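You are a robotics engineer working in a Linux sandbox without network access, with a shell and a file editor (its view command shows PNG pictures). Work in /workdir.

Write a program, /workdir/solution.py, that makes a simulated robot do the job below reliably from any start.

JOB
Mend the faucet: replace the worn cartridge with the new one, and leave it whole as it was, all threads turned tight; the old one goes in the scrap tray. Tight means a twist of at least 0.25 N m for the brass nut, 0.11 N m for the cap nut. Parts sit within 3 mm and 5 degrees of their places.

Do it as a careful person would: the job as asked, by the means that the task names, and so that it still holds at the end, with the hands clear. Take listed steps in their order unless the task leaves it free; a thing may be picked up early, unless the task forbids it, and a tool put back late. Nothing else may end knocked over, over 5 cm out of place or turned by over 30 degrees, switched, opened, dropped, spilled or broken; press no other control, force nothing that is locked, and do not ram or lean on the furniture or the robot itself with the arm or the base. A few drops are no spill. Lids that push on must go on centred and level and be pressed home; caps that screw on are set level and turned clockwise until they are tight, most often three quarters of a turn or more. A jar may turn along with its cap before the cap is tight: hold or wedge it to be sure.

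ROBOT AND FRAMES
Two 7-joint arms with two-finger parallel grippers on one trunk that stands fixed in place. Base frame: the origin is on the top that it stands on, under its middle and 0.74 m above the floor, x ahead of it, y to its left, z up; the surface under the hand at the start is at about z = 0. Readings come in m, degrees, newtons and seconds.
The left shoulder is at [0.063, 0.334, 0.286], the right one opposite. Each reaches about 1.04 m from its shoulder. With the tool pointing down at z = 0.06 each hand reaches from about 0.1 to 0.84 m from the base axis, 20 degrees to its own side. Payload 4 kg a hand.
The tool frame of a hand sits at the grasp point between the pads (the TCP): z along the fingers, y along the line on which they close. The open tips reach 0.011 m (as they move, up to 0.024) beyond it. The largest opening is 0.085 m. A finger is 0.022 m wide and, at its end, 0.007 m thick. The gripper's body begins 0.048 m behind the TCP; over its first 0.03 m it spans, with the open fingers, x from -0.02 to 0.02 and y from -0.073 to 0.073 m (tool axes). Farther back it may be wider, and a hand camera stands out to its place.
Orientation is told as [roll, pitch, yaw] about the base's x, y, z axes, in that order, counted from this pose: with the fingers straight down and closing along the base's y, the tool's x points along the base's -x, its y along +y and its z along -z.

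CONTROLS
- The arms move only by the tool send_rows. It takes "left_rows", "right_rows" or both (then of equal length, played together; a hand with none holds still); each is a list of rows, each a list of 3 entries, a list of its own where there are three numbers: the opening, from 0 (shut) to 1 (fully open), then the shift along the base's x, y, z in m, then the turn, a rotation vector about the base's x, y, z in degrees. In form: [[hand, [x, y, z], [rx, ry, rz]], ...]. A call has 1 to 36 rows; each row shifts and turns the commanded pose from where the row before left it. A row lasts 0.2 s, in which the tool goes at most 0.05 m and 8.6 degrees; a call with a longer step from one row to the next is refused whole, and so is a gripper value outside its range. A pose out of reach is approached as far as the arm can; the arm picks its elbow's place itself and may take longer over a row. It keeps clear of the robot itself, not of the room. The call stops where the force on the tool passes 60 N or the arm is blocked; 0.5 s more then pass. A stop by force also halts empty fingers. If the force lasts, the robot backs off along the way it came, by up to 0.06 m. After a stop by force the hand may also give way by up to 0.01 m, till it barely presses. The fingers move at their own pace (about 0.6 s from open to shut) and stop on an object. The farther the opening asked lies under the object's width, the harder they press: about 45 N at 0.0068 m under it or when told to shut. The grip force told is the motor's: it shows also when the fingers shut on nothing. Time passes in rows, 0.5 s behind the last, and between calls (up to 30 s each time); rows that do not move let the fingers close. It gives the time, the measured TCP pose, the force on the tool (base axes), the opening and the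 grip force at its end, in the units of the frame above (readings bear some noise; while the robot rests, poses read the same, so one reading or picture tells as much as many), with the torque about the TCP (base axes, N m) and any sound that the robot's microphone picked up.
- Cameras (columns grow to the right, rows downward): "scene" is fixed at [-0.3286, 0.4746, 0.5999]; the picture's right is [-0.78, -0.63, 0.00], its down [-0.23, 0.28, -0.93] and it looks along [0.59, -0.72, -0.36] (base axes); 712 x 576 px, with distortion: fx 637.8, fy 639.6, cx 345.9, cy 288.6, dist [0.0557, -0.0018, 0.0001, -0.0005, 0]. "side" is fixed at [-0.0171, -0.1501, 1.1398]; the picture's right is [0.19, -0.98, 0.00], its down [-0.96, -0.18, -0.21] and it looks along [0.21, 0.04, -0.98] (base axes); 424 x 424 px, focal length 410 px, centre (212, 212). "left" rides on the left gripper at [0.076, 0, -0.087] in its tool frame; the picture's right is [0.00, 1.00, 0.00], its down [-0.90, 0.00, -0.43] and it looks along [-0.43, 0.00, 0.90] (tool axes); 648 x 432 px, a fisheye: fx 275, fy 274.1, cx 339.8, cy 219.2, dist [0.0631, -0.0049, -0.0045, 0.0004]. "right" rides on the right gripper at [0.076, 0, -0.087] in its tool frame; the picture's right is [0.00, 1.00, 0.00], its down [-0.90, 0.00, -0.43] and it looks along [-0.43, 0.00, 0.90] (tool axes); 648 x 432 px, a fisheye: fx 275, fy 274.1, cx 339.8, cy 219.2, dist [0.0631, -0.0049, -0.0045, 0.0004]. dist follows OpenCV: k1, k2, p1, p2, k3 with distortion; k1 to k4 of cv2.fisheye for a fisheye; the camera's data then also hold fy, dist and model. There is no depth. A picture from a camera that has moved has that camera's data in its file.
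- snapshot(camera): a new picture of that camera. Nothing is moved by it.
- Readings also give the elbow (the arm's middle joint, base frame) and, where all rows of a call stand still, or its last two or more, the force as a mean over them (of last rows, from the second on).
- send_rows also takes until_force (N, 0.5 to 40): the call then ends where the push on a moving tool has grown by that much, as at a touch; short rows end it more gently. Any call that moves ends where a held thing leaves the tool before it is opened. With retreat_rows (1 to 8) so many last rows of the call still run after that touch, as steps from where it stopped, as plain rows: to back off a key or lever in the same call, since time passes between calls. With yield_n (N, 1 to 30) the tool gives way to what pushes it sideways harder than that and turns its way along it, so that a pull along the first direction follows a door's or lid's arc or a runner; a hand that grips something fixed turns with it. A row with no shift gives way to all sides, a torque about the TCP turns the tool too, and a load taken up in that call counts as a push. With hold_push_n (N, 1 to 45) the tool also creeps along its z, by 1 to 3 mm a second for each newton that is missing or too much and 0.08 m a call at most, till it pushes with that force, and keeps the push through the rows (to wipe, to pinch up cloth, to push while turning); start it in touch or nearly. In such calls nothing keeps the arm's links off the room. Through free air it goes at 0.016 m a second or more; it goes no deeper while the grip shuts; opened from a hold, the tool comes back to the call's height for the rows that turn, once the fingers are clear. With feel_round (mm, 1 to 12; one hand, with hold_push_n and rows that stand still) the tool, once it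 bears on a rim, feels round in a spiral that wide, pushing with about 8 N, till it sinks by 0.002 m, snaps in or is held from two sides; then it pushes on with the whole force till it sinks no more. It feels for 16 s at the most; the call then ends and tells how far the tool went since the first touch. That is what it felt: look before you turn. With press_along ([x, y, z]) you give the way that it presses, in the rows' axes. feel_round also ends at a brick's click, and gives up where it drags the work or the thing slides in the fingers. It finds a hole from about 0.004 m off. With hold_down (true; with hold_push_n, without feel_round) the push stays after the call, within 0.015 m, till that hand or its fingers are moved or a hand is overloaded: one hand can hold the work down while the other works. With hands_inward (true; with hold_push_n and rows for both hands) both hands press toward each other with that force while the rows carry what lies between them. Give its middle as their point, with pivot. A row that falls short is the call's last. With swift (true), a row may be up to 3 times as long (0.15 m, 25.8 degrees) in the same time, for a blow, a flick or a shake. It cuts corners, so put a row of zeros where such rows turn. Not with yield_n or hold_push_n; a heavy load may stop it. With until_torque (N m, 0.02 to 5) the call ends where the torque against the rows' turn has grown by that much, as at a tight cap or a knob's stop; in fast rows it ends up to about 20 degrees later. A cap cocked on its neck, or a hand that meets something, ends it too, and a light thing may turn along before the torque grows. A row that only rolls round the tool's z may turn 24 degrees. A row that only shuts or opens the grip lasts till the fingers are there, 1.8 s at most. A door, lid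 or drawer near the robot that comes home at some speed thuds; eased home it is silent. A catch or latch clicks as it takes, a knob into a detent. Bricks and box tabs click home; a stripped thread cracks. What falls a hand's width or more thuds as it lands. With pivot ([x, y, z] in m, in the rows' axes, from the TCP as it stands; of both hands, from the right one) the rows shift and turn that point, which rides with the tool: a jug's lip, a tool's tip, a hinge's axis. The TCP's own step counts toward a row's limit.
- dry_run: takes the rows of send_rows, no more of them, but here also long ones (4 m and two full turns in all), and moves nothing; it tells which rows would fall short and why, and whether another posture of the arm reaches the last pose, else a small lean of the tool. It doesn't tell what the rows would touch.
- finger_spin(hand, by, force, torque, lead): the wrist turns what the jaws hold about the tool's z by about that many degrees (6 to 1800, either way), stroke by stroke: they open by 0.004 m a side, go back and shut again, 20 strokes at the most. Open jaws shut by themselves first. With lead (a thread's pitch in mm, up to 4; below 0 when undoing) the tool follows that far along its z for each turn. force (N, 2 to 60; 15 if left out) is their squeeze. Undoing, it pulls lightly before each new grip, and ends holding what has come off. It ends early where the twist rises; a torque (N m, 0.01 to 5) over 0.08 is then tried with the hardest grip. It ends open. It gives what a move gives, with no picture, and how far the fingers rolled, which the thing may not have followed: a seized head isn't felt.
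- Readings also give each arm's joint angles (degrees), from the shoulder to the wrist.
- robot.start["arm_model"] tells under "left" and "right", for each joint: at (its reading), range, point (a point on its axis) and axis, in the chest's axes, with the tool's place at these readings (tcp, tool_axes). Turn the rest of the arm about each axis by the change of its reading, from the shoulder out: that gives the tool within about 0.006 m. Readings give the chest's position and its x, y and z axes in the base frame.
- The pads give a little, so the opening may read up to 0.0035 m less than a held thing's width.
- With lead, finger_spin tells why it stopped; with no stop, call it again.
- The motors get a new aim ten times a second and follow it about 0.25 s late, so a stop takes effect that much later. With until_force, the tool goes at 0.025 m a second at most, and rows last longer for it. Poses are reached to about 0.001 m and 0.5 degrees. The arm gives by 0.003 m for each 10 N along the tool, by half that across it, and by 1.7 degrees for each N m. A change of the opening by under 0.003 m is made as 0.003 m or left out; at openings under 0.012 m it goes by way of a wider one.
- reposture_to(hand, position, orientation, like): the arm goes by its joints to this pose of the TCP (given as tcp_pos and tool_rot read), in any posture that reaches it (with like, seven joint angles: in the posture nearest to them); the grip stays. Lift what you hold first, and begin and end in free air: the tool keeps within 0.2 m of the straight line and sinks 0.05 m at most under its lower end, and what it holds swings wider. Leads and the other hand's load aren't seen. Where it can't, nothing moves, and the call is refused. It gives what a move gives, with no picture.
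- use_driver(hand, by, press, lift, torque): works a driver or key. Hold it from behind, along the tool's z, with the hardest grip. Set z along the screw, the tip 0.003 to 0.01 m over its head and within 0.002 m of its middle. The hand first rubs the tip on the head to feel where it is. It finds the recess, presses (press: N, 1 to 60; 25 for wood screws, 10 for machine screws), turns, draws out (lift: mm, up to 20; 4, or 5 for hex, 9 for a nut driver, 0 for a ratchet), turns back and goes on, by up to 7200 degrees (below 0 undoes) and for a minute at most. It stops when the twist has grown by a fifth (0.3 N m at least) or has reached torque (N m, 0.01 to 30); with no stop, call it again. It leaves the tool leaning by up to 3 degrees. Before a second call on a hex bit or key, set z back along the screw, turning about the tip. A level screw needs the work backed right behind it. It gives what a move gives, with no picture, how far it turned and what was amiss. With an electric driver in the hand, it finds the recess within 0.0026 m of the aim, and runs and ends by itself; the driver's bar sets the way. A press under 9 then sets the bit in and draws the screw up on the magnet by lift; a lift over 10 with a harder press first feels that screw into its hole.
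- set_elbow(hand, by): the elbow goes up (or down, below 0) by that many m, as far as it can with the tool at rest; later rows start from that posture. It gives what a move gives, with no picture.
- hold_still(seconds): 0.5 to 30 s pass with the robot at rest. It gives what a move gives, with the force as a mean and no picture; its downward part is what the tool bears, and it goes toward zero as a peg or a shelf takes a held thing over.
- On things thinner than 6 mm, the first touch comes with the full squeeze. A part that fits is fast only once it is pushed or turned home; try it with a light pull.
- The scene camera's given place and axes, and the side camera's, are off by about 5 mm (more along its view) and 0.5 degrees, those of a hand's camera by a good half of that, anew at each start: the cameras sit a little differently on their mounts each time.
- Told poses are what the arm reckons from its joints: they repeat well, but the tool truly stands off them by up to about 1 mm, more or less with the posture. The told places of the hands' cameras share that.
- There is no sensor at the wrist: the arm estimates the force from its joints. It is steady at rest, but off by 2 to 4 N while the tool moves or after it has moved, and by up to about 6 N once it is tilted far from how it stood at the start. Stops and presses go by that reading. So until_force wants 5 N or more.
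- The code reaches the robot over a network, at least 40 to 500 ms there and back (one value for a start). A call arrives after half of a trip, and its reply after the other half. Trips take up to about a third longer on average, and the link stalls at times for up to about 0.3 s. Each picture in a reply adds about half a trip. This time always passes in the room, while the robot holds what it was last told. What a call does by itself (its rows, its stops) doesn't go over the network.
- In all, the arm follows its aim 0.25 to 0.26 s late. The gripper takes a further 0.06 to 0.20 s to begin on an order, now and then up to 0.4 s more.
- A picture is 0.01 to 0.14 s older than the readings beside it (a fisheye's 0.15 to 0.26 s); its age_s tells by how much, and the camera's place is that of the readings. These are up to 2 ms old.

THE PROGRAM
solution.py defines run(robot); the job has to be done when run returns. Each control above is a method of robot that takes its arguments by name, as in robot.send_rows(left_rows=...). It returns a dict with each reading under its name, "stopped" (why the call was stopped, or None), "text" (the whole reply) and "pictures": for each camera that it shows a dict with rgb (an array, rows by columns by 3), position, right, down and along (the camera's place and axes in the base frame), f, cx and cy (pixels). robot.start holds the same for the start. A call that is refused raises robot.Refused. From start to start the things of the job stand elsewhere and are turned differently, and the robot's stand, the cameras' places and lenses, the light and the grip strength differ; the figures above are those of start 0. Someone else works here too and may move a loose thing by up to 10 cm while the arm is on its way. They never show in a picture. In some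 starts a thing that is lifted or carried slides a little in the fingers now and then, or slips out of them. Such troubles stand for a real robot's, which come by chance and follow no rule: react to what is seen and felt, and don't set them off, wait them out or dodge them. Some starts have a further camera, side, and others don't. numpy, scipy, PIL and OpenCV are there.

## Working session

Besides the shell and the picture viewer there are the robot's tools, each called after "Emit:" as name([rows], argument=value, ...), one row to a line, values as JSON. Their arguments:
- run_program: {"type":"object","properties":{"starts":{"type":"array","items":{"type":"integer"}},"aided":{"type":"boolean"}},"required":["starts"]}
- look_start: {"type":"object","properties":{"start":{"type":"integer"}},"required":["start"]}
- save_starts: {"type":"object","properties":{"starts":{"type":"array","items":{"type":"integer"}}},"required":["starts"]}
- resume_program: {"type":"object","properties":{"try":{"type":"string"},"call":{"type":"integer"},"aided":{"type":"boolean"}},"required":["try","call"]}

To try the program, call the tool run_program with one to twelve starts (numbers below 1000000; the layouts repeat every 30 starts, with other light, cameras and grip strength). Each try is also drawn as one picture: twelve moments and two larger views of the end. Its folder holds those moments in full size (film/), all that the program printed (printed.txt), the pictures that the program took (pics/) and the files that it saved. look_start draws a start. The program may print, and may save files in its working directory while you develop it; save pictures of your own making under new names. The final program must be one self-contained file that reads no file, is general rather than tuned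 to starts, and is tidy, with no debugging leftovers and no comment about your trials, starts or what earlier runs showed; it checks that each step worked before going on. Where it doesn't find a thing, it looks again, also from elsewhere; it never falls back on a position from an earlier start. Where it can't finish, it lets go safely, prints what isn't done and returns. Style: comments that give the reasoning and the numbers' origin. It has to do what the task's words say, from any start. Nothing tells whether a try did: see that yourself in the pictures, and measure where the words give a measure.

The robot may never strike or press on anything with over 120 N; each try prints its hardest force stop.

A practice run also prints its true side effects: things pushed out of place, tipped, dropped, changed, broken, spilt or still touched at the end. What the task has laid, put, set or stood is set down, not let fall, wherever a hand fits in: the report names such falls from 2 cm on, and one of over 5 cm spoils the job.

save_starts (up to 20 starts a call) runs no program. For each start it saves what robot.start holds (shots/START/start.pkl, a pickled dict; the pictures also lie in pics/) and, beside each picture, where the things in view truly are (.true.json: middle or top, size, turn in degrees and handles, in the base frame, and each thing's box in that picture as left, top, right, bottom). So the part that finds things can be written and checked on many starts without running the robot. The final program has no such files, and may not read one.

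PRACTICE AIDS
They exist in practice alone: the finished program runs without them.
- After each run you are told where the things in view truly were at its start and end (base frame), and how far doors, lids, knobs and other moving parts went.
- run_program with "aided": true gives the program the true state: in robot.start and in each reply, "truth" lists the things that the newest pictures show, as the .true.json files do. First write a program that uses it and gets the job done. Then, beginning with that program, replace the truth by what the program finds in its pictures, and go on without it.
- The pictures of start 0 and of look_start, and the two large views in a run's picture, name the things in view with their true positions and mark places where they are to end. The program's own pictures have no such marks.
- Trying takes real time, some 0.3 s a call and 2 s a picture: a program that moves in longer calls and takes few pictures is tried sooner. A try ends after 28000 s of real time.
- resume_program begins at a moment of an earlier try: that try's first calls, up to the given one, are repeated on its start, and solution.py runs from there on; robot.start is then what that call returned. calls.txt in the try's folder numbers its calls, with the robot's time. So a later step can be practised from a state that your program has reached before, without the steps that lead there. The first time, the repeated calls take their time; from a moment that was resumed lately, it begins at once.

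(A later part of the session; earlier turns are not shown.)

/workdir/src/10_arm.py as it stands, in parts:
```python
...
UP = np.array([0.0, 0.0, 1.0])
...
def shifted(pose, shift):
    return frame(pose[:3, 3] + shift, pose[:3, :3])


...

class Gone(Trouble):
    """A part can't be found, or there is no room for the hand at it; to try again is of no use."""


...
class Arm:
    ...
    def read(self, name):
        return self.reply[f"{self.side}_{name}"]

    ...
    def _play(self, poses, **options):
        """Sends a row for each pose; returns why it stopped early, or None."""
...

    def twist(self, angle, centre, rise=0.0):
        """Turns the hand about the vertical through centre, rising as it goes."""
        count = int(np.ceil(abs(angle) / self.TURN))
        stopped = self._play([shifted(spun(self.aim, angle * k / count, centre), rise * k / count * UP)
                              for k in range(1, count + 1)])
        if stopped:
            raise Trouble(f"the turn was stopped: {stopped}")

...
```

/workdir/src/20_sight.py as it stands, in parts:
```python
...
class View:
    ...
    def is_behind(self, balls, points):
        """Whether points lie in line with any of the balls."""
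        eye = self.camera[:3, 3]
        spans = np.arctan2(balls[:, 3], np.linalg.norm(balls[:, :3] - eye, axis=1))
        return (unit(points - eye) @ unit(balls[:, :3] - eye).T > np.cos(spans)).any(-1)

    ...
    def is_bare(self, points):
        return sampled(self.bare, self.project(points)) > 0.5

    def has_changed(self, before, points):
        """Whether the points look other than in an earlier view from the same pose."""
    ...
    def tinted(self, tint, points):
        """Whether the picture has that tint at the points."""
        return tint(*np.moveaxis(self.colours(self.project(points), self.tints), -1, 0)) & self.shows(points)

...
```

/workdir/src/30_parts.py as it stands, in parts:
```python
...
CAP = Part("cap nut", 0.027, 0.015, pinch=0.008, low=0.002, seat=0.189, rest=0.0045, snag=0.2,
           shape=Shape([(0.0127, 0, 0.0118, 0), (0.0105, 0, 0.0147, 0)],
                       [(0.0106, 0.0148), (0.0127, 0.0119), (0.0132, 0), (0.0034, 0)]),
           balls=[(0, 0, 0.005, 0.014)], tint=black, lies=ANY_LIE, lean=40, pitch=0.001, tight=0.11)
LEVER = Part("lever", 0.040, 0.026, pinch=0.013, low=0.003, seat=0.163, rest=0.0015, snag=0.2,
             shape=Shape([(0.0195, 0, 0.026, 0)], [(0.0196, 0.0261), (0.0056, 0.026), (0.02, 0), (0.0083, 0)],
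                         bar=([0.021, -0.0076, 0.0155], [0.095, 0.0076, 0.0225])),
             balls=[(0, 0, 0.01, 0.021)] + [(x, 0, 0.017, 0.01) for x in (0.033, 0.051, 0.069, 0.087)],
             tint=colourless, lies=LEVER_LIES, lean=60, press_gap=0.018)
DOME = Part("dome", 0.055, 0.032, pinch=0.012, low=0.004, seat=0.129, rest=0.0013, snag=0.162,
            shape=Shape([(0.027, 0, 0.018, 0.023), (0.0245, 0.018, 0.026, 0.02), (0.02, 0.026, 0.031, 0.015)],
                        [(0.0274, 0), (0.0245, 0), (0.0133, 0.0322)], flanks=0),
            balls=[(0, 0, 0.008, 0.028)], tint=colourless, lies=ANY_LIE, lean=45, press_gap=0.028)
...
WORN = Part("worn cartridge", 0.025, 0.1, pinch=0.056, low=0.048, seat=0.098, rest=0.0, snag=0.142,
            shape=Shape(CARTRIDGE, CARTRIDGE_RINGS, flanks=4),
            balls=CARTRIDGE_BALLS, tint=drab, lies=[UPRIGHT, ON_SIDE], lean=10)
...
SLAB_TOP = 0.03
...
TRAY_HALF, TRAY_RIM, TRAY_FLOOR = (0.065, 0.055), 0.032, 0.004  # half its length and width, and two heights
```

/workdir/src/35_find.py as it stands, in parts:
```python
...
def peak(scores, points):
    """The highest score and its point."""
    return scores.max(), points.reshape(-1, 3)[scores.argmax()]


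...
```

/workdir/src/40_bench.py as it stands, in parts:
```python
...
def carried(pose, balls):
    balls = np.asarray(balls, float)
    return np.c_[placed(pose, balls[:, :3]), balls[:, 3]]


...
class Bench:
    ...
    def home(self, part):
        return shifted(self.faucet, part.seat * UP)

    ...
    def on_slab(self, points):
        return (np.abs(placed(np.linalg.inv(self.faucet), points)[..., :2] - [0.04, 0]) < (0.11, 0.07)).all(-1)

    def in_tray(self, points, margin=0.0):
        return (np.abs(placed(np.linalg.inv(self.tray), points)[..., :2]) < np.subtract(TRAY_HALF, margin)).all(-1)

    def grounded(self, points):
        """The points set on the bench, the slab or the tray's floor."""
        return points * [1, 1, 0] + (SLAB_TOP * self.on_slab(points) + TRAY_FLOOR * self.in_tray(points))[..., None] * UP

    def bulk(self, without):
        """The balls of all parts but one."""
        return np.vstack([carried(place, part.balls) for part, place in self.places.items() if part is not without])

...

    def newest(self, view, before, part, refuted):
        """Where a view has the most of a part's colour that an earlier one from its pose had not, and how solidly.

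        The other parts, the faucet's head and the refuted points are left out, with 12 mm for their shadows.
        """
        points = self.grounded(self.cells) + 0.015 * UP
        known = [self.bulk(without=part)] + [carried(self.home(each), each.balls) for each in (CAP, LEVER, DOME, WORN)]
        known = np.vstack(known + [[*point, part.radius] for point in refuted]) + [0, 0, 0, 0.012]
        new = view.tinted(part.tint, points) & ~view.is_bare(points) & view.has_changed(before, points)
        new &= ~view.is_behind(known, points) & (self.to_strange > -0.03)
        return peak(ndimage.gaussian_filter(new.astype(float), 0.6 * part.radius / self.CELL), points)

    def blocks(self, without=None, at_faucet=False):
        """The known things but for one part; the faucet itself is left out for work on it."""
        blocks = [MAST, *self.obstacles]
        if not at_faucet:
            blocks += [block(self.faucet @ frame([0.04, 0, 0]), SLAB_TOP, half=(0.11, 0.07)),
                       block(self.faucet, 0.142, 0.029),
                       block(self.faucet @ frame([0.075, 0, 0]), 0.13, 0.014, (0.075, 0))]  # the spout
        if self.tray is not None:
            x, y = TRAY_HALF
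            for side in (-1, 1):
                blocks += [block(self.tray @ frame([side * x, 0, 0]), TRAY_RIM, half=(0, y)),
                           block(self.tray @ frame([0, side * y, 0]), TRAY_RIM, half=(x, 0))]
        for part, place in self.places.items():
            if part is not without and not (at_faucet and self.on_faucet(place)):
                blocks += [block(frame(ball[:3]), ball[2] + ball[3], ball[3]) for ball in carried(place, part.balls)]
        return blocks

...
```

```bash
cd /workdir && cat src/20_sight.py; cat dev/drop6.py dev/tail.py dev/show.sh
```

```text
# ---------------------------------------------------------------------------
# Pictures from a hand's camera
# ---------------------------------------------------------------------------

FINE, COARSE = 1.0, 2.0  # blurs in pixels, for searches in steps of about one pixel and of three


def grid(half, cell):
    """Points on a level rectangle round the origin, rows along y."""
    x, y = np.meshgrid(*[np.arange(-round(h / cell), round(h / cell) + 1) * cell for h in half])
    return np.stack([x, y, np.zeros_like(x)], -1)


def circle(radius, count):
    angles = np.linspace(0, 2 * np.pi, count, endpoint=False)
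    return radius * np.c_[np.cos(angles), np.sin(angles), np.zeros(count)]


def moved(pose, change):
    """The pose shifted along and turned about its own axes."""
    return pose @ frame(change[:3], turned(change[3:]))


def sampled(image, pixels):
    """The image between its pixels; 0 outside."""
    return ndimage.map_coordinates(image, [pixels[..., 1], pixels[..., 0]], order=1)


def told_place(picture):
    axes = Rotation.from_matrix(np.c_[picture["right"], picture["down"], picture["along"]])
    return frame(picture["position"], axes.as_matrix())


class View:
    """One picture, with the tool's pose and the gap between the fingers as they were."""

    def __init__(self, picture, tool, gap, mount):
        self.lens, self.tool, self.gap = picture, tool, gap
        self.mount = mount  # the camera's pose in the tool's frame; all its views share it
        self.rgb = picture["rgb"].astype(np.float32)
        # On a root scale an edge between two blacks counts as much as one between two greys.
        self.tones = np.sqrt(cv2.GaussianBlur(self.rgb, (0, 0), 0.6) + 8)

    @property
    def camera(self):
        return self.tool @ self.mount

    def remounted(self, change):
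        view = copy.copy(self)
        view.mount = moved(self.mount, change)
        return view

    def project(self, points):
        camera, lens = self.camera, self.lens
        x, y, z = np.moveaxis((points - camera[:3, 3]) @ camera[:3, :3], -1, 0)
        out = np.hypot(x, y) + 1e-12
        angle = np.minimum(np.arctan2(out, z), 1.5)
        scale = angle * np.polyval([*lens["dist"][::-1], 1], angle ** 2) / out
        return np.stack([lens["cx"] + lens["f"] * scale * x, lens["cy"] + lens["fy"] * scale * y], -1)

    def pixel_at(self, point):
        """How wide a pixel is at a point."""
        return np.linalg.norm(self.camera[:3, 3] - point) / self.lens["f"]

    def shows(self, points):
        """Whether points lie in the picture and aren't behind the gripper."""
        pixels = self.project(points)
        shown = ((pixels > 4) & (pixels < np.subtract(self.rgb.shape[1::-1], 5))).all(-1)
        from_centre = np.hypot(pixels[..., 0] - self.lens["cx"], pixels[..., 1] - self.lens["cy"])
        shown &= from_centre < 1.16 * self.lens["f"]  # the fisheye's circle
        to_tool = np.linalg.inv(self.tool)
        eye = placed(to_tool, self.camera[:3, 3])
        rays = placed(to_tool, points) - eye
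        rays[..., 1] = np.abs(rays[..., 1]) + 1e-9  # the gripper's halves mirror each other
        eye[1] = 0.0
        pad, tip = self.gap / 2, tip_reach(self.gap)
        for box in (([-0.012, pad - 0.0005, -0.05], [0.012, pad + 0.017, tip + 0.001]),  # finger
                    ([-0.021, pad - 0.002, -0.09], [0.021, pad + 0.042, tip - 0.042]),  # its links
                    ([-0.04, 0.0, -0.12], [0.035, 0.07, -0.063])):  # body
            low, high = ((np.array(corner) - eye) / rays for corner in box)
            shown &= np.minimum(low, high).max(-1) > np.minimum(np.maximum(low, high).min(-1), 1)
        return shown

    def is_behind(self, balls, points):
        """Whether points lie in line with any of the balls."""
        eye = self.camera[:3, 3]
        spans = np.arctan2(balls[:, 3], np.linalg.norm(balls[:, :3] - eye, axis=1))
        return (unit(points - eye) @ unit(balls[:, :3] - eye).T > np.cos(spans)).any(-1)

    def colours(self, pixels, image=None):
        image = self.rgb if image is None else image
        return np.stack([sampled(image[..., k], pixels) for k in range(3)], -1)

    def edge_ways(self):
        """For each blur and pixel: the direction across the edge there, as a doubled angle, short where it is faint."""
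        down, right = np.gradient(self.tones, axis=(0, 1))
        slope = right + 1j * down
        way, power = (slope ** 2).sum(-1), (np.abs(slope) ** 2).sum(-1)
        return {blur: ndimage.gaussian_filter(way, blur) / (ndimage.gaussian_filter(power, blur) + 0.2 ** 2)
                for blur in (FINE, COARSE)}

    def roughness(self):
        """Per pixel: by what share the brightness changes to the next."""
        return np.hypot(*np.gradient(cv2.GaussianBlur(np.log(self.rgb.mean(-1) + 10), (0, 0), 1.2)))

    def tints(self):
        """Per pixel: the logarithm of its colour against the bench's, which takes out light and colour cast."""
        below = (grid((0.25, 0.25), 0.01) + self.tool[:3, 3] * [1, 1, 0]).reshape(-1, 3)
        pixels = self.project(below[self.shows(below)])
        plain = sampled(self.roughness, pixels) < 0.02
        bench = np.median(self.colours(pixels[plain]) if plain.any() else self.rgb.reshape(-1, 3), 0)
        return np.log((cv2.GaussianBlur(self.rgb, (0, 0), 1.2) + 10) / (bench + 10))

    def bare(self):
        """Per pixel: 1 on wide, plain stretches of the bench's colour, in light or shade.

        The limits on colour and roughness lie just over the cameras' grain; from afar, no part covers 2500 pixels.
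        """
        brightness = self.tints.mean(-1)
        plain = (np.ptp(self.tints, axis=-1) < 0.09) & (np.abs(brightness + 0.1) < 0.45) & (self.roughness < 0.022)
        disc = cv2.getStructuringElement(cv2.MORPH_ELLIPSE, (7, 7))
        stretches, _ = ndimage.label(cv2.erode(plain.astype(np.uint8), disc))
        wide = (np.bincount(stretches.ravel()) > 2500)[stretches] & (stretches > 0)
        return cv2.dilate(wide.astype(np.float32), disc)

    def is_bare(self, points):
        return sampled(self.bare, self.project(points)) > 0.5

    def has_changed(self, before, points):
        """Whether the points look other than in an earlier view from the same pose."""
        leeway = np.ones((5, 5), np.uint8)  # poses repeat to half a degree, which is two pixels

        def excess(a, b):
            return np.maximum(a - cv2.dilate(b, leeway), cv2.erode(b, leeway) - a).max(-1)

        change = np.maximum(excess(self.tints, before.tints), excess(before.tints, self.tints))
        return sampled(change, self.project(points)) > 0.12  # over the grain and the arm's soft shadow

    def tinted(self, tint, points):
        """Whether the picture has that tint at the points."""
        return tint(*np.moveaxis(self.colours(self.project(points), self.tints), -1, 0)) & self.shows(points)

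    def edge_fit(self, points, ways, blur):
        """For each point: 1 if a clear edge runs through it along its way, -1 if one runs across."""
        here = self.project(points)
        along = (self.project(points + 1e-4 * ways) - here) @ [1, 1j]
        pixels = np.clip(np.round(here), 0, np.subtract(self.rgb.shape[1::-1], 1)).astype(int)
        return -(self.edge_ways[blur][pixels[..., 1], pixels[..., 0]] * along.conj() / along).real

    def edge_offsets(self, pixels, normals, reach):
        """For each pixel: how far along its normal the likeliest edge lies, and how clear it is (0 to 1)."""
        steps = np.arange(-reach - 1, reach + 1.01, 0.5)
        across = pixels[:, None] + steps[:, None] * normals[:, None]
        along = normals[:, None, ::-1] * [1, -1]
        profile = np.mean([self.colours(across + k * along, self.tones) for k in (-1, 0, 1)], 0)
        slope = np.linalg.norm(profile[:, 2:] - profile[:, :-2], axis=-1)
        before, here, after, steps = slope[:, :-2], slope[:, 1:-1], slope[:, 2:], steps[2:-2]
        clear = here ** 2 / (here ** 2 + 0.3 ** 2) * ((here >= before) & (here > after))  # grain stays under 0.2
        best = np.argmax(clear * here ** 0.3 * np.exp(-(steps / reach) ** 2), 1)
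        before, here, after, clear = (a[np.arange(len(best)), best] for a in (before, here, after, clear))
        return steps[best] + 0.25 * (after - before) / np.maximum(2 * here - before - after, 1e-6), clear


class Eye:
    """A hand's camera."""

    def __init__(self, arm):
        self.arm = arm
        self.mount = np.linalg.inv(arm.pose) @ told_place(arm.robot.start["pictures"][arm.side])
        self.offsets = [self.mount[:3, 3].copy()]
        self.view = None  # the newest

    def look(self):
        picture = self.arm.robot.snapshot(camera=self.arm.side)["pictures"][self.arm.side]
        # The camera's told place is a second reading of the tool's, so their mean is steadier than either.
        tool = self.arm.pose
        self.offsets.append(placed(np.linalg.inv(tool), picture["position"]))
        tool = tool @ frame((self.offsets[-1] - np.mean(self.offsets, 0)) / 2)
        self.view = View(picture, tool, self.arm.read("opening"), self.mount)
        return self.view


SPOKES = circle(1, 48)  # where a ring is sampled
RAY_STEPS = np.geomspace(0.001, 0.2, 60)  # where a line of sight is tested for what hides its point


class Shape:
    """The edges that a thing shows, in its own frame.

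    drums: (radius, bottom, top, bore) of the upright tubes that it is made of,
    rings: (radius, height) of the circles that show on it, or (radius, height, x, y),
    flanks: for how many of the drums, from the first, the outline counts too,
    bar: two opposite corners of a bar that stands out along x.
    """

    def __init__(self, drums, rings, flanks=1, bar=None):
        self.drums, self.rings, self.flanks, self.bar = drums, rings, flanks, bar

    def lines(self, eye):
        """The ends of the straight edges, as seen from the eye."""
        lines = []
        for radius, bottom, top, _ in self.drums[:self.flanks]:
            graze = np.degrees(np.arccos(min(radius / np.hypot(*eye[:2]), 1)))
            for side in (-1, 1):
                foot = turned((bearing(eye) + side * graze) * UP)[:, 0] * radius
                lines.append((foot + bottom * UP, foot + top * UP))
        if self.bar:
            (root, end), sides, levels = np.transpose(self.bar)
            lines += [([root, y, z], [end, y, z]) for y in sides for z in levels]
            lines += [([end, sides[0], z], [end, sides[1], z]) for z in levels]
        return np.array(lines, float)

    def edges(self, view, pose, most=1000):
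        """Points on the edges that are turned to the view, and the edges' directions there."""
        eye = placed(np.linalg.inv(pose), view.camera[:3, 3])
        points, ways = [], []
        for radius, z, x, y in ((*ring, 0, 0)[:4] for ring in self.rings):
            points.append(radius * SPOKES + [x, y, z])
            ways.append(SPOKES[:, [1, 0, 2]] * [-1, 1, 0])
        for start, end in self.lines(eye):
            seen_length = np.linalg.norm(end - start) * np.sin(np.radians(angle_between(end - start, eye)))
            points.append(np.linspace(start, end, int(2.5 + seen_length / 0.0025))[1:-1])
            ways.append(np.tile(unit(end - start), (len(points[-1]), 1)))
        points, ways = (a[::1 + len(a) // most] for a in (np.vstack(points), np.vstack(ways)))
        rays = points[:, None] + RAY_STEPS[:, None] * unit(eye - points)[:, None]
        out, height = np.hypot(rays[..., 0], rays[..., 1]), rays[..., 2]
        inside = ((rays > self.bar[0]) & (rays < self.bar[1])).all(-1) if self.bar else False
        for radius, bottom, top, bore in self.drums:
            inside = inside | (out < radius - 0.0001) & (out >= bore) & (height > bottom) & (height < top)
        return points[~inside.any(1)], ways[~inside.any(1)]


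def matches(view, shape, pose, shifts, blur=FINE):
    """How well the shape's edges fit the picture (1 at best) for each of the shifts of its pose."""
    points, ways = shape.edges(view, pose, most=int(160 / blur))
    fits = view.edge_fit(placed(pose, points) + shifts[:, None], ways @ pose[:3, :3].T, blur)
    return fits.mean(1)


def sought(view, shape, pose, within):
    """The pose shifted, level, to where the shape's edges fit best, and how well they fit there."""
    shifts = grid((within, within), view.pixel_at(pose[:3, 3])).reshape(-1, 3)
    fits = matches(view, shape, pose, shifts)
    return shifted(pose, shifts[fits.argmax()]), fits.max()


def align(scene, spread, reaches):
    """Fits numbers so that the edges of known shapes lie on those in the pictures.

    scene(numbers) lists (view, shape, pose); the numbers are expected within
    spread of 0. Edges are sought within each of the reaches (pixels) in turn.
    Returns the numbers and, for each entry of the scene, the share of its edges that was found.
    """
    spread = np.array(spread, float)
    scaled = np.zeros(len(spread))
    for reach in reaches:
        entries = scene(scaled * spread)
        edges = [shape.edges(view, pose) for view, shape, pose in entries]

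        def pixels(numbers, slide=0.0):
            return np.vstack([view.project(placed(pose, points + slide * ways))
                              for (view, _, pose), (points, ways) in zip(scene(numbers * spread), edges)])

        here = pixels(scaled)
        normals = unit((pixels(scaled, 1e-4) - here)[:, ::-1] * [1, -1])
        cuts = np.cumsum([len(points) for points, _ in edges])[:-1]
        offsets, clear = np.hstack([view.edge_offsets(p, n, reach) for (view, _, _), p, n
                                    in zip(entries, np.split(here, cuts), np.split(normals, cuts))])
        shown = np.hstack([view.shows(placed(pose, points)) for (view, _, pose), (points, _) in zip(entries, edges)])
        clear *= shown
        slopes = np.stack([((pixels(scaled + 1e-3 * one) - here) * normals).sum(1) / 1e-3
                           for one in np.eye(len(spread))], 1)
        step = np.zeros(len(spread))
        for leeway in reach * np.array([1, 0.6, 0.4, 0.3, 0.25, 0.25]):
            weights = clear / (1 + ((offsets - slopes @ step) / leeway) ** 2) ** 2
            weighed = slopes.T * weights
            step = np.linalg.solve(weighed @ slopes + np.eye(len(spread)), weighed @ offsets - scaled)
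        scaled = scaled + step
    found = clear * (np.abs(offsets - slopes @ step) < 0.8)
    # Hidden edges don't count against a shape, unless they are most of it.
    shares = [f.sum() / max(s.sum(), len(s) / 2) for f, s in zip(np.split(found, cuts), np.split(shown, cuts))]
    return scaled * spread, shares

# ======== forced slips at a random row of a carry, all through the normal job ========
RNG=np.random.default_rng(1); STATE=dict(off=0,left=None); P_DROP={'remove':0.3,'scrap':0.9,'fit':0.45}
_play0=Arm._play
def _play(s,poses,**o):
    job=JOBS[0] if JOBS else None
    if s.holding and not STATE['off'] and not o and STATE['left'] is not None and len(poses)>2:
        k=STATE['left']; STATE['left']-=len(poses)-1
        if k<len(poses)-1:
            STATE['left']=None; part=(poses+[poses[-1]]*3)[:k+3][:36]; g=s.gap/WIDEST; w=(s.holding+0.008)/WIDEST
            rows=[[w if k<=i else g,(q-p)[:3,3].tolist(),turn_between(p,q).tolist()] for i,(p,q) in enumerate(zip([s.aim]+part,part))]
            log('DROP',job.part.name,mm(poses[k][:3,3]))
            NOTES.append('[%s d%.0f z%.0f]'%(job.part.name[:3],1e3*level_distance(poses[k],job.bench.faucet),1e3*poses[k][2,3]))
            s.robot.send_rows(right_rows=rows); r=s.robot.send_rows(right_rows=[[w,[0,0,0],[0,0,0]]]); r=s.robot.send_rows(right_rows=[[g,[0,0,0],[0,0,0]]]*4)
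            s.reply=r; s.aim=s.pose; s._note(r)
            return None if np.allclose(s.aim,poses[-1],atol=0.002) else _play0(s,s.path(s.aim,poses[-1]))
    return _play0(s,poses,**o)
Arm._play=_play
def quiet(name):
    f=getattr(Job,name)
    def g(s,*a,**k):
        STATE['off']+=1
        try: return f(s,*a,**k)
        finally: STATE['off']-=1
    setattr(Job,name,g)
for n in ('turn_over','unscrew','screw_on','press_home','let_go'): quiet(n)
_search=Job.search
def search(s,part,last):
    r=_search(s,part,last); t=TRUTH.get(TN[part],{})
    NOTES.append('>%.0f(%s)z%.0f'%(angle_between(r[:3,2],UP),t.get('tilt'),1e3*placed(r,part.waist)[2])); return r
Job.search=search
_to=Job.turn_over
def turn_over(s,part):
    _to(s,part); NOTES.append('T%.0f'%angle_between(s.bench.places[part][:3,2],UP))
Job.turn_over=turn_over
_pr=print
def print(*a):
    if 'slipped' in a[0]: log('PRINT',*a); NOTES.append('/')
    else: _pr(*a)
def _run(robot):
    global RNG
    job=Job(robot); job.survey(); RNG=np.random.default_rng(int(abs(job.bench.faucet[0,3])*1e7))
    steps=[('remove',job.remove,p) for p in (CAP,LEVER,DOME,NUT)]+[('scrap',job.scrap,WORN)]+[('fit',job.fit,p) for p in (NEW,NUT,DOME,LEVER,CAP)]
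    for kind,step,part in steps:
        STATE['left']=int(RNG.integers(1,26)) if RNG.random()<P_DROP[kind] else None
        try: job.persist(step,part)
        except Trouble as e:
            NOTES.append('FAILED '+part.name); STATE['left']=None; log('FAILED',part.name,tstr(part)); job.let_go()
            if kind=='fit': break
            if job.bench.on_faucet(job.bench.places[part]): job.bench.places[part]=frame([2,2,0])
    job.let_go()
WALL[1]=4500


# ======== debug tail ========
import pickle, time, traceback, builtins, os
LOG=open('log.txt','w'); SHOTS=[]; TRUTH={}; NOTES=[]; DEPTH=[0]; CUR=[None]
TN={CAP:'cap nut',LEVER:'faucet lever',DOME:'trim dome',NUT:'brass nut',WORN:'worn cartridge',NEW:'new cartridge'}
def log(*a): builtins.print(' '*DEPTH[0]+' '.join(map(str,a)),file=LOG,flush=True)
def print(*a): log('PRINT',*a); NOTES.append(' '.join(map(str,a))[:110])
def mm(v): return np.round(np.asarray(v)*1000,1).tolist()
def tr(r):
    for t in r.get('truth') or []: TRUTH[t['name']]=t
def tstr(part):
    t=TRUTH.get(TN[part]); return '' if not t else 'TRUE %s yaw %s tilt %s z %s'%(t['centre'][:2],t['yaw'],t['tilt'],t['foot_top_z'])
def pstr(p): return None if p is None else '%s yaw %.1f tilt %.1f'%(mm(p[:3,3]),bearing(p[:,0]),angle_between(p[:3,2],UP))
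_n=Arm._note; WALL=[time.time(),3600]
def _note(s,r):
    if time.time()-WALL[0]>WALL[1]: raise RuntimeError('wall guard')
    h=s.side; e=(np.array(r[h+'_tcp_pos'])-s.aim[:3,3]); tr(r)
    st=(r['stopped'] or '').replace('the force on the tool changed by as much as was asked','TOUCH').split('; the commanded')[0].replace('stopped in row ','r').replace(' (right hand)','')
    log('t',r['t'],mm(r[h+'_tcp_pos']),'e',mm(e),r[h+'_tool_rot'],'F',r[h+'_wrist_force'],'Tz',r[h+'_torque'][2],'op',r[h+'_opening'],'g',r[h+'_grasp_force'],'j',np.round(r[h+'_joint angles']).astype(int).tolist(),st,*[l for l in r['text'].splitlines() if 'heard' in l or 'short' in l])
    return _n(s,r)
Arm._note=_note
_snap=None
_look=Eye.look
def look(s):
    v=_look(s); p=v.lens
    SHOTS.append(dict(pic=dict(p,rgb=cv2.imencode('.png',p['rgb'])[1]),tool=v.tool,gap=v.gap,mount=v.mount,truth=list(TRUTH.values()),part=CUR[0] and CUR[0].name,t=s.arm.reply['t']))
    log('SHOT',len(SHOTS)-1); return v
Eye.look=look
def wrap(owner,name,after=None):
    f=owner[name] if isinstance(owner,dict) else getattr(owner,name)
    def g(*a,**k):
        parts=[x for x in a if isinstance(x,Part)]
        if parts: CUR[0]=parts[0]
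        if not after: log(name.upper(),*[p.name for p in parts])
        DEPTH[0]+=1; t0=time.time()
        try: r=f(*a,**k)
        finally: DEPTH[0]-=1
        if after: log(name,*after(r,*a),'(%.1fs)'%(time.time()-t0))
        return r
    if isinstance(owner,dict): owner[name]=g
    else: setattr(owner,name,g)
for n in 'survey search take take_off unscrew screw_on carry put_down set_on press_home remove scrap fit let_go close_on examine turn_over'.split(): wrap(Job,n)
wrap(Arm,'feel')
G=globals()
wrap(G,'find_faucet',lambda r,*a:(pstr(r[0]),'score %.2f'%r[1],tstr(CAP)))
wrap(G,'calibrate',lambda r,*a:(pstr(r),tstr(CAP)))
wrap(G,'find_tray',lambda r,*a:(pstr(r),[TRUTH.get('scrap tray',{}).get(k) for k in ('centre','yaw')]))
wrap(G,'find_blue',lambda r,*a:(pstr(r),tstr(NEW)))
wrap(G,'find_on_faucet',lambda r,v,p,*a:(p.name,pstr(r[0]),'share %.2f'%r[1],tstr(p)))
wrap(G,'find_in_hand',lambda r,v,p,h:(p.name,'d',mm(placed(r[0],p.pinch*UP)-placed(h,p.pinch*UP)),np.round(turn_between(h,r[0]),1).tolist(),'share %.2f'%r[1],pstr(v.tool@r[0]),tstr(p)))
wrap(G,'find_loose',lambda r,v,p,l,pts,*b:(p.name,pstr(r[0]),'share %.2f'%r[1],tstr(p),'views %d lies %d pts %d'%(len(v),len(l),len(pts))))
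_pt=Job.plan_turn
def plan_turn(s,p,pl,look_ahead=True):
    t0=time.time(); r=_pt(s,p,pl,look_ahead)
    if look_ahead: log('plan_turn',p.name,'cost %.3f'%r[0],*(() if r[1] is None else ('tilts %.0f %.0f'%tuple(angle_between(q[:3,2],-UP)*np.sign(q[2,0]) for q in r[1:]),'end',pstr(r[2]@np.linalg.inv(r[1])@pl))),'(%.1fs)'%(time.time()-t0))
    return r
Job.plan_turn=plan_turn
wrap(Job,'plan',lambda r,s,p,*a:(p.name,'tilt %.0f roll %.0f'%(angle_between(r[0][:3,2],-UP),s.arm.roll_of(r[0]))))
JOBS=[]; _init=Job.__init__
def init(s,robot): _init(s,robot); JOBS.append(s)
Job.__init__=init
class Spy:
    def __init__(s,r): s._r=r
    def __getattr__(s,n): return getattr(s._r,n)
    def snapshot(s,**k):
        r=s._r.snapshot(**k); tr(r); return r
_run=run
def run(robot):
    t0=WALL[0]=time.time(); tr(robot.start)
    try: _run(Spy(robot))
    except Exception as e: log(traceback.format_exc()); NOTES.append('CRASH '+repr(e))
    j=JOBS[0]; pickle.dump(SHOTS,open('shots.pkl','wb'))
    if j.bench: cv2.imwrite('map.png',np.clip(j.bench.to_strange*2000+60*(j.bench.to_strange>0),0,255).astype(np.uint8))
    for p in TN: log('END',p.name,tstr(p))
    builtins.print('t=%.0f wall=%.0f'%(j.arm.reply['t'],time.time()-t0),' | '.join(NOTES))
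# show.sh RUN_startN 'pattern' lines [nth] [before] [width]
f=runs/$1/log.txt; n=$(grep -n "$2" $f | sed -n "${4:-1}p" | cut -d: -f1); sed -n "$((n-${5:-0})),\$p" $f | if [ -z "$ALL" ]; then grep -v "^ *t [0-9].*\] $"; else cat; fi | head -$3 | sed 's/, /,/g; s/^ *//' | cut -c1-${6:-200}
```

```bash
cd /workdir && cat dev/t_new3.py dev/v2.py; ls runs | tail -30
```

```text
exec(open('/workdir/dev/t_new.py').read().split("def newness")[0].replace("float(m[5])>0.55","float(m[5])>0.5"))
def one(d):
    try: job=fake_job(d,False)
    except Exception as e: return [],[]
    S=load(d); b=job.bench; base=dict(b.places); o=[]; M=[]
    for e in searches(d):
        part=e['part']; b.places={**base,**e['places']}
        t=truth(S[e['shots'][-1]],TN[part.name]) if e['shots'] else None
        if e['found'] is not None: tc=e['found'][:2]; tilt='F'
        elif t and t['centre'][2]<0.07: tc=np.array(t['centre'][:2]); tilt=t['tilt']
        else: continue
        if level_distance(frame([*tc,0]),b.faucet)<0.02: continue
        if WORN not in e['places'] and 'SCRAP' in open(f'/workdir/runs/{d}/log.txt').read().split('SHOT %d\n'%e['shots'][0])[0] and part is not WORN:
            tw=truth(S[e['shots'][0]],'worn cartridge')
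            if tw: b.places[WORN]=frame([*tw['centre'][:2],0.004])
        for k in e['shots']:
            r=[r for r in range(9) if np.abs(S[k]['tool']-S[r]['tool']).max()<0.02]
            if not r: continue
            v,bf=mk(S[k]),mk(S[r[0]],S[k]['mount'])
            sc,p=b.newest(v,bf,part,[]); dist=np.linalg.norm(p[:2]-tc); R=0.1 if part in (LEVER,WORN,NEW) else 0.04
            neg,q=b.newest(v,bf,part,[[*(tc+o_[:2]),0.015] for o_ in np.vstack([[0,0,0],circle(R*0.4,8),circle(R*0.8,12)])])
            o.append((d,k,part.name,tilt,v.shows(np.array([*tc,0.015])),sc*(dist<R),neg,q.round(3),dist))
            for other,pl in b.places.items():
                t=truth(S[k],TN[other.name])
                if other is not part and not b.on_faucet(pl) and v.shows(pl[:3,3]) and t:
                    there=np.linalg.norm(placed(pl,[0.0375*(other is LEVER),0,other.height/2])[:2]-t['centre'][:2])<0.016
                    M.append((d,k,other.name,there,sought(v,other.shape,pl,0.015)[1]))
    return o,M
if __name__=='__main__':
    ds=sorted(os.path.basename(os.path.dirname(f)) for f in glob.glob('/workdir/runs/02[1458]_start*/shots.pkl'))
    R=Pool(2).map(one,ds,1); O=sum([r[0] for r in R],[]); M=sum([r[1] for r in R],[])
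    for name in TN:
        A=[o for o in O if o[2]==name]
        if A:
            pos=np.array([o[5] for o in A if o[4]]); neg=np.array([o[6] for o in A])
            print(name,len(A),'pos',np.percentile(pos,[0,10,25,50,75]).round(2),'neg',np.percentile(neg,[25,50,75,90,100]).round(2),'dist',np.percentile([o[8] for o in A if o[5]>0.3],[50,90,100]).round(3))
            print('   worst neg',['%s:%d=%.2f'%(o[0],o[1],o[6]) for o in sorted(A,key=lambda o:-o[6])[:4]],'worst pos',['%s:%d=%.2f'%(o[0],o[1],o[5]) for o in sorted([o for o in A if o[4]],key=lambda o:o[5])[:3]])
        for there in (True,False):
            m=[x[4] for x in M if x[2]==name and x[3]==there]
            if m: print('   there' if there else '   away',len(m),np.percentile(m,[0,10,25,50,75,100]).round(2))
exec(open('/workdir/dev/v1.py').read())
exec(compile(open('/workdir/src/50_job.py').read(),'job','exec'))
import os
def num(s): return [float(x) for x in re.findall(r'-?\d+\.?\d*',s)]
class FR:
    def __init__(s,n): s.start=pickle.load(open(f'/workdir/shots/{n%30}/start.pkl','rb'))
def fake_job(d,lay=True):
    """the job as it is after the survey of run d, with the four parts laid out"""
    L=[l.strip() for l in open(f'/workdir/runs/{d}/log.txt')]; S=load(d); k=0
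    for s in L:
        if s.startswith('SHOT'): k=int(s.split()[1])
        if s.startswith('calibrate') and 'None' not in s: n=num(s); fa=frame(np.array(n[:3])/1e3,turned(n[3]*UP))
        if s.startswith('find_tray') and not s.startswith('find_tray None'): n=num(s); tray=frame(np.array(n[:3])/1e3,turned(n[3]*UP))
        if s.startswith('find_blue') and not s.startswith('find_blue None'): n=num(s); blue=frame(np.array(n[:3])/1e3)
        if s.startswith('REMOVE'): break
    job=Job(FR(int(d.split('start')[1]))); arm=job.arm
    job.idle_arm.aim=job.idle_arm.rolled([0.3,0.44,0.45],0); arm.aim=arm.rolled(at_height(fa,TRAVEL)[:3,3],0)
    job.bench=b=Bench(fa,[block(frame(arm.shoulder),0.6,0.05),block(frame(job.idle_arm.shoulder),2.0,0.06),block(job.idle_arm.aim,2.0,0.08)])
    b.tray,b.places[NEW]=tray,blue; b.note(*[mk(s,S[k]['mount']) for s in S[:k+1]])
    for part in (CAP,LEVER,DOME,NUT)*lay:
        grasp,held=job.plan(part,alike(part,b.home(part)),job.spots(part)); b.places[part]=job.easiest(part,job.spots(part),held)[1]@held
    return job
RUNS=sorted(os.path.basename(d) for d in glob.glob('/workdir/runs/01[24]_start*'))
025_start2
025_start21
025_start3
025_start5
025_start8
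025_start9
026_start112
026_start113
026_start114
026_start115
026_start116
026_start117
026_start118
026_start119
026_start120
026_start121
026_start122
026_start123
028_start0
028_start1
028_start10
028_start11
028_start121
028_start2
028_start3
028_start4
028_start5
028_start6
028_start8
028_start9
```

```bash
cd /workdir && cp -r src bak/src_029pre && python - <<'EOF'
import re
def sub(path, old, new):
    s=open(path).read(); assert s.count(old)==1,(path,old[:60],s.count(old)); open(path,'w').write(s.replace(old,new))
A,B,J='src/10_arm.py','src/40_bench.py','src/50_job.py'

sub(A,'''class Gone(Trouble):
    """A part can't be found, or there is no room for the hand at it; to try again is of no use."""
''','''class Cramped(Trouble):
    """A part lies against something, or where there is no room for the hand at it."""


class Gone(Trouble):
    """A part can't be found or reached; to try again is of no use."""
''')
sub(A,'''    def twist(self, angle''','''    def drag(self, way, force=8.0):
        """Bears on something and draws it along, slowly enough for the push to keep up."""
        self._play([shifted(self.aim, way * k / 8) for k in range(1, 9)], hold_push_n=force)
        self.aim = self.pose

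    def twist(self, angle''')

sub(B,'''        return points * [1, 1, 0] + (SLAB_TOP * self.on_slab(points) + TRAY_FLOOR * self.in_tray(points))[..., None] * UP
''','''        heights = SLAB_TOP * self.on_slab(points) + TRAY_FLOOR * self.in_tray(points)
        return points * [1, 1, 0] + heights[..., None] * UP
''')
s=open(B).read()
a,b=s.index('    def newest('),s.index('    def blocks(')
s=s[:a]+'''    def unexplained(self, view, points, part, refuted):
        """Whether a view shows the points clear of the other parts, the faucet's head and the refuted points."""
        known = [self.bulk(without=part)] + [carried(self.home(each), each.balls) for each in (CAP, LEVER, DOME, WORN)]
        known = np.vstack(known + [[*point, part.radius] for point in refuted])
        return ~view.is_behind(known + [0, 0, 0, 0.012], points)  # with their shadows

    def newest(self, view, before, part, refuted):
        """How solidly, and where, a view shows a thing of a part's colour that an earlier one from its pose did not.

        Metal shows its colour in patches only, so that counts for a cell's neighbours too.
        """
        points = self.grounded(self.cells) + 0.015 * UP
        new = ndimage.maximum_filter(view.tinted(part.tint, points), 3) & view.has_changed(before, points)
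        new &= ~view.is_bare(points) & (self.to_strange > -0.03) & self.unexplained(view, points, part, refuted)
        return peak(ndimage.gaussian_filter(new.astype(float), 0.6 * part.radius / self.CELL), points)

'''+s[b:]
open(B,'w').write(s)
EOF
cat dev/t_new.py | head -40; timeout 570 python dev/t_new3.py 2>&1 | cut -c1-260
```

```text
# newness of the bench in the searches' views: at the lost part against elsewhere
exec(open('/workdir/dev/v2.py').read())
from multiprocessing import Pool
TN={'cap nut':'cap nut','lever':'faucet lever','dome':'trim dome','brass nut':'brass nut','worn cartridge':'worn cartridge','new cartridge':'new cartridge'}
def searches(d):
    L=open(f'/workdir/runs/{d}/log.txt').read().splitlines(); out=[]; places={}; cur=None; tray=None
    for l in L:
        s=l.strip(); dep=len(l)-len(l.lstrip())
        if cur and dep<=cur['dep']: out.append(cur); cur=None
        if s.startswith('SEARCH') and not cur: cur=dict(part=TNS[s[7:]],dep=dep,shots=[],places=dict(places),found=None)
        if s.startswith('SHOT') and cur: cur['shots'].append(int(s.split()[1]))
        m=re.match(r'find_loose (.*?) (\[.*?\]) yaw (\S+) tilt (\S+) share (\S+)',s)
        if m and float(m[5])>0.55 and ('views 2' in s or not cur):
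            p=frame(np.array(eval(m[2]))/1e3,turned(float(m[3])*UP)@turned([0,float(m[4])*(float(m[4])<20),0])); places[TNS[m[1]]]=p
            if cur and TNS[m[1]] is cur['part']: cur['found']=p[:3,3]
    return out
def newness(view,part,points,before):
    body=points[:,None]+np.vstack([circle(0.8*part.radius,8),circle(0.4*part.radius,4)])+0.015*UP
    return (view.tinted(part.tint,body)&~view.is_bare(body)&view.has_changed(before,body)).mean(1)
def one(d):
    try: job=fake_job(d,False)
    except Exception as e: return []
    S=load(d); b=job.bench; base=dict(b.places); o=[]
    for e in searches(d):
        part=e['part']; b.places={**base,**e['places']}
        t=truth(S[e['shots'][-1]],TN[part.name]) if e['shots'] else None
        if e['found'] is not None: tc=e['found'][:2]; tilt='F'
        elif t and t['centre'][2]<0.07: tc=np.array(t['centre'][:2]); tilt=t['tilt']
        else: continue
        if level_distance(frame([*tc,0]),b.faucet)<0.02: continue
        for k in e['shots']:
            r=[r for r in range(9) if np.abs(S[k]['tool']-S[r]['tool']).max()<0.02]
            if not r: continue
            v,bf=mk(S[k]),mk(S[r[0]],S[k]['mount'])
            P=job.spots_round(v,part,v.tool[:3,3],0.36); P=P[~v.is_behind(b.other_changes(part),P+0.015*UP)]
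            n=newness(v,part,P,bf); dist=np.linalg.norm(P[:,:2]-tc,axis=1); R=0.1 if part in (LEVER,WORN,NEW) else 0.05
            near=dist<R; seen=v.shows(np.array([*tc,0.015])) and dist.min()<0.02
            o.append((d,k,part.name,tilt,seen,n[near].max(initial=0),n[~near].max(initial=0),P[~near][n[~near].argmax()].round(3)))
    return o
if __name__=='__main__':
cap nut 14 pos [0.   0.87 0.97 0.98 0.99] neg [0.08 0.16 0.23 0.33 0.59] dist [0.01 0.01 0.01]
   worst neg ['028_start3:38=0.59', '021_start7:18=0.33', '021_start3:35=0.31', '021_start12:29=0.23'] worst pos ['028_start3:38=0.00', '028_start3:43=0.83', '021_start19:10=0.97']
   there 184 [0.17 0.62 0.69 0.81 0.86 0.91]
   away 13 [0.04 0.04 0.05 0.06 0.07 0.56]
lever 78 pos [0.   0.87 0.92 0.95 0.98] neg [0.06 0.11 0.17 0.51 0.92] dist [0.03 0.07 0.08]
   worst neg ['024_start8:19=0.92', '028_start6:60=0.83', '024_start19:19=0.78', '021_start19:87=0.72'] worst pos ['028_start6:60=0.00', '021_start19:87=0.77', '028_start121:72=0.80']
   there 68 [0.35 0.57 0.63 0.69 0.74 0.83]
   away 55 [-0.02  0.1   0.13  0.29  0.36  0.43]
dome 65 pos [0.   0.   0.8  0.87 0.89] neg [0.22 0.37 0.69 0.81 0.93] dist [0.01 0.03 0.04]
   worst neg ['024_start9:22=0.93', '024_start8:29=0.84', '028_start2:38=0.83', '028_start4:162=0.83'] worst pos ['021_start7:54=0.00', '021_start7:59=0.00', '024_start9:22=0.00']
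   there 58 [0.47 0.51 0.6  0.65 0.73 0.9 ]
   away 7 [0.01 0.01 0.02 0.04 0.08 0.16]
brass nut 15 pos [0.37 0.53 0.66 0.78 0.82] neg [0. 0. 0. 0. 0.] dist [0.01 0.02 0.03]
   worst neg ['021_start7:77=0.00', '028_start121:57=0.00', '028_start5:21=0.00', '028_start6:28=0.00'] worst pos ['028_start6:28=0.37', '028_start9:16=0.50', '028_start9:32=0.64']
   there 41 [0.47 0.49 0.74 0.75 0.82 0.92]
   away 22 [0.   0.01 0.02 0.02 0.04 0.13]
worn cartridge 58 pos [0.   0.87 0.95 0.97 0.99] neg [0.16 0.25 0.5  0.72 1.  ] dist [0.03 0.08 0.09]
   worst neg ['028_start4:23=1.00', '028_start4:63=1.00', '028_start4:83=0.94', '028_start4:104=0.93'] worst pos ['028_start4:23=0.00', '028_start4:63=0.00', '028_start4:40=0.86']
   there 27 [0.02 0.08 0.25 0.52 0.59 0.7 ]
   away 4 [0.09 0.14 0.21 0.47 0.71 0.72]
   there 183 [0.24 0.6  0.66 0.71 0.74 0.88]
   away 43 [0.01 0.02 0.05 0.06 0.1  0.28]
```

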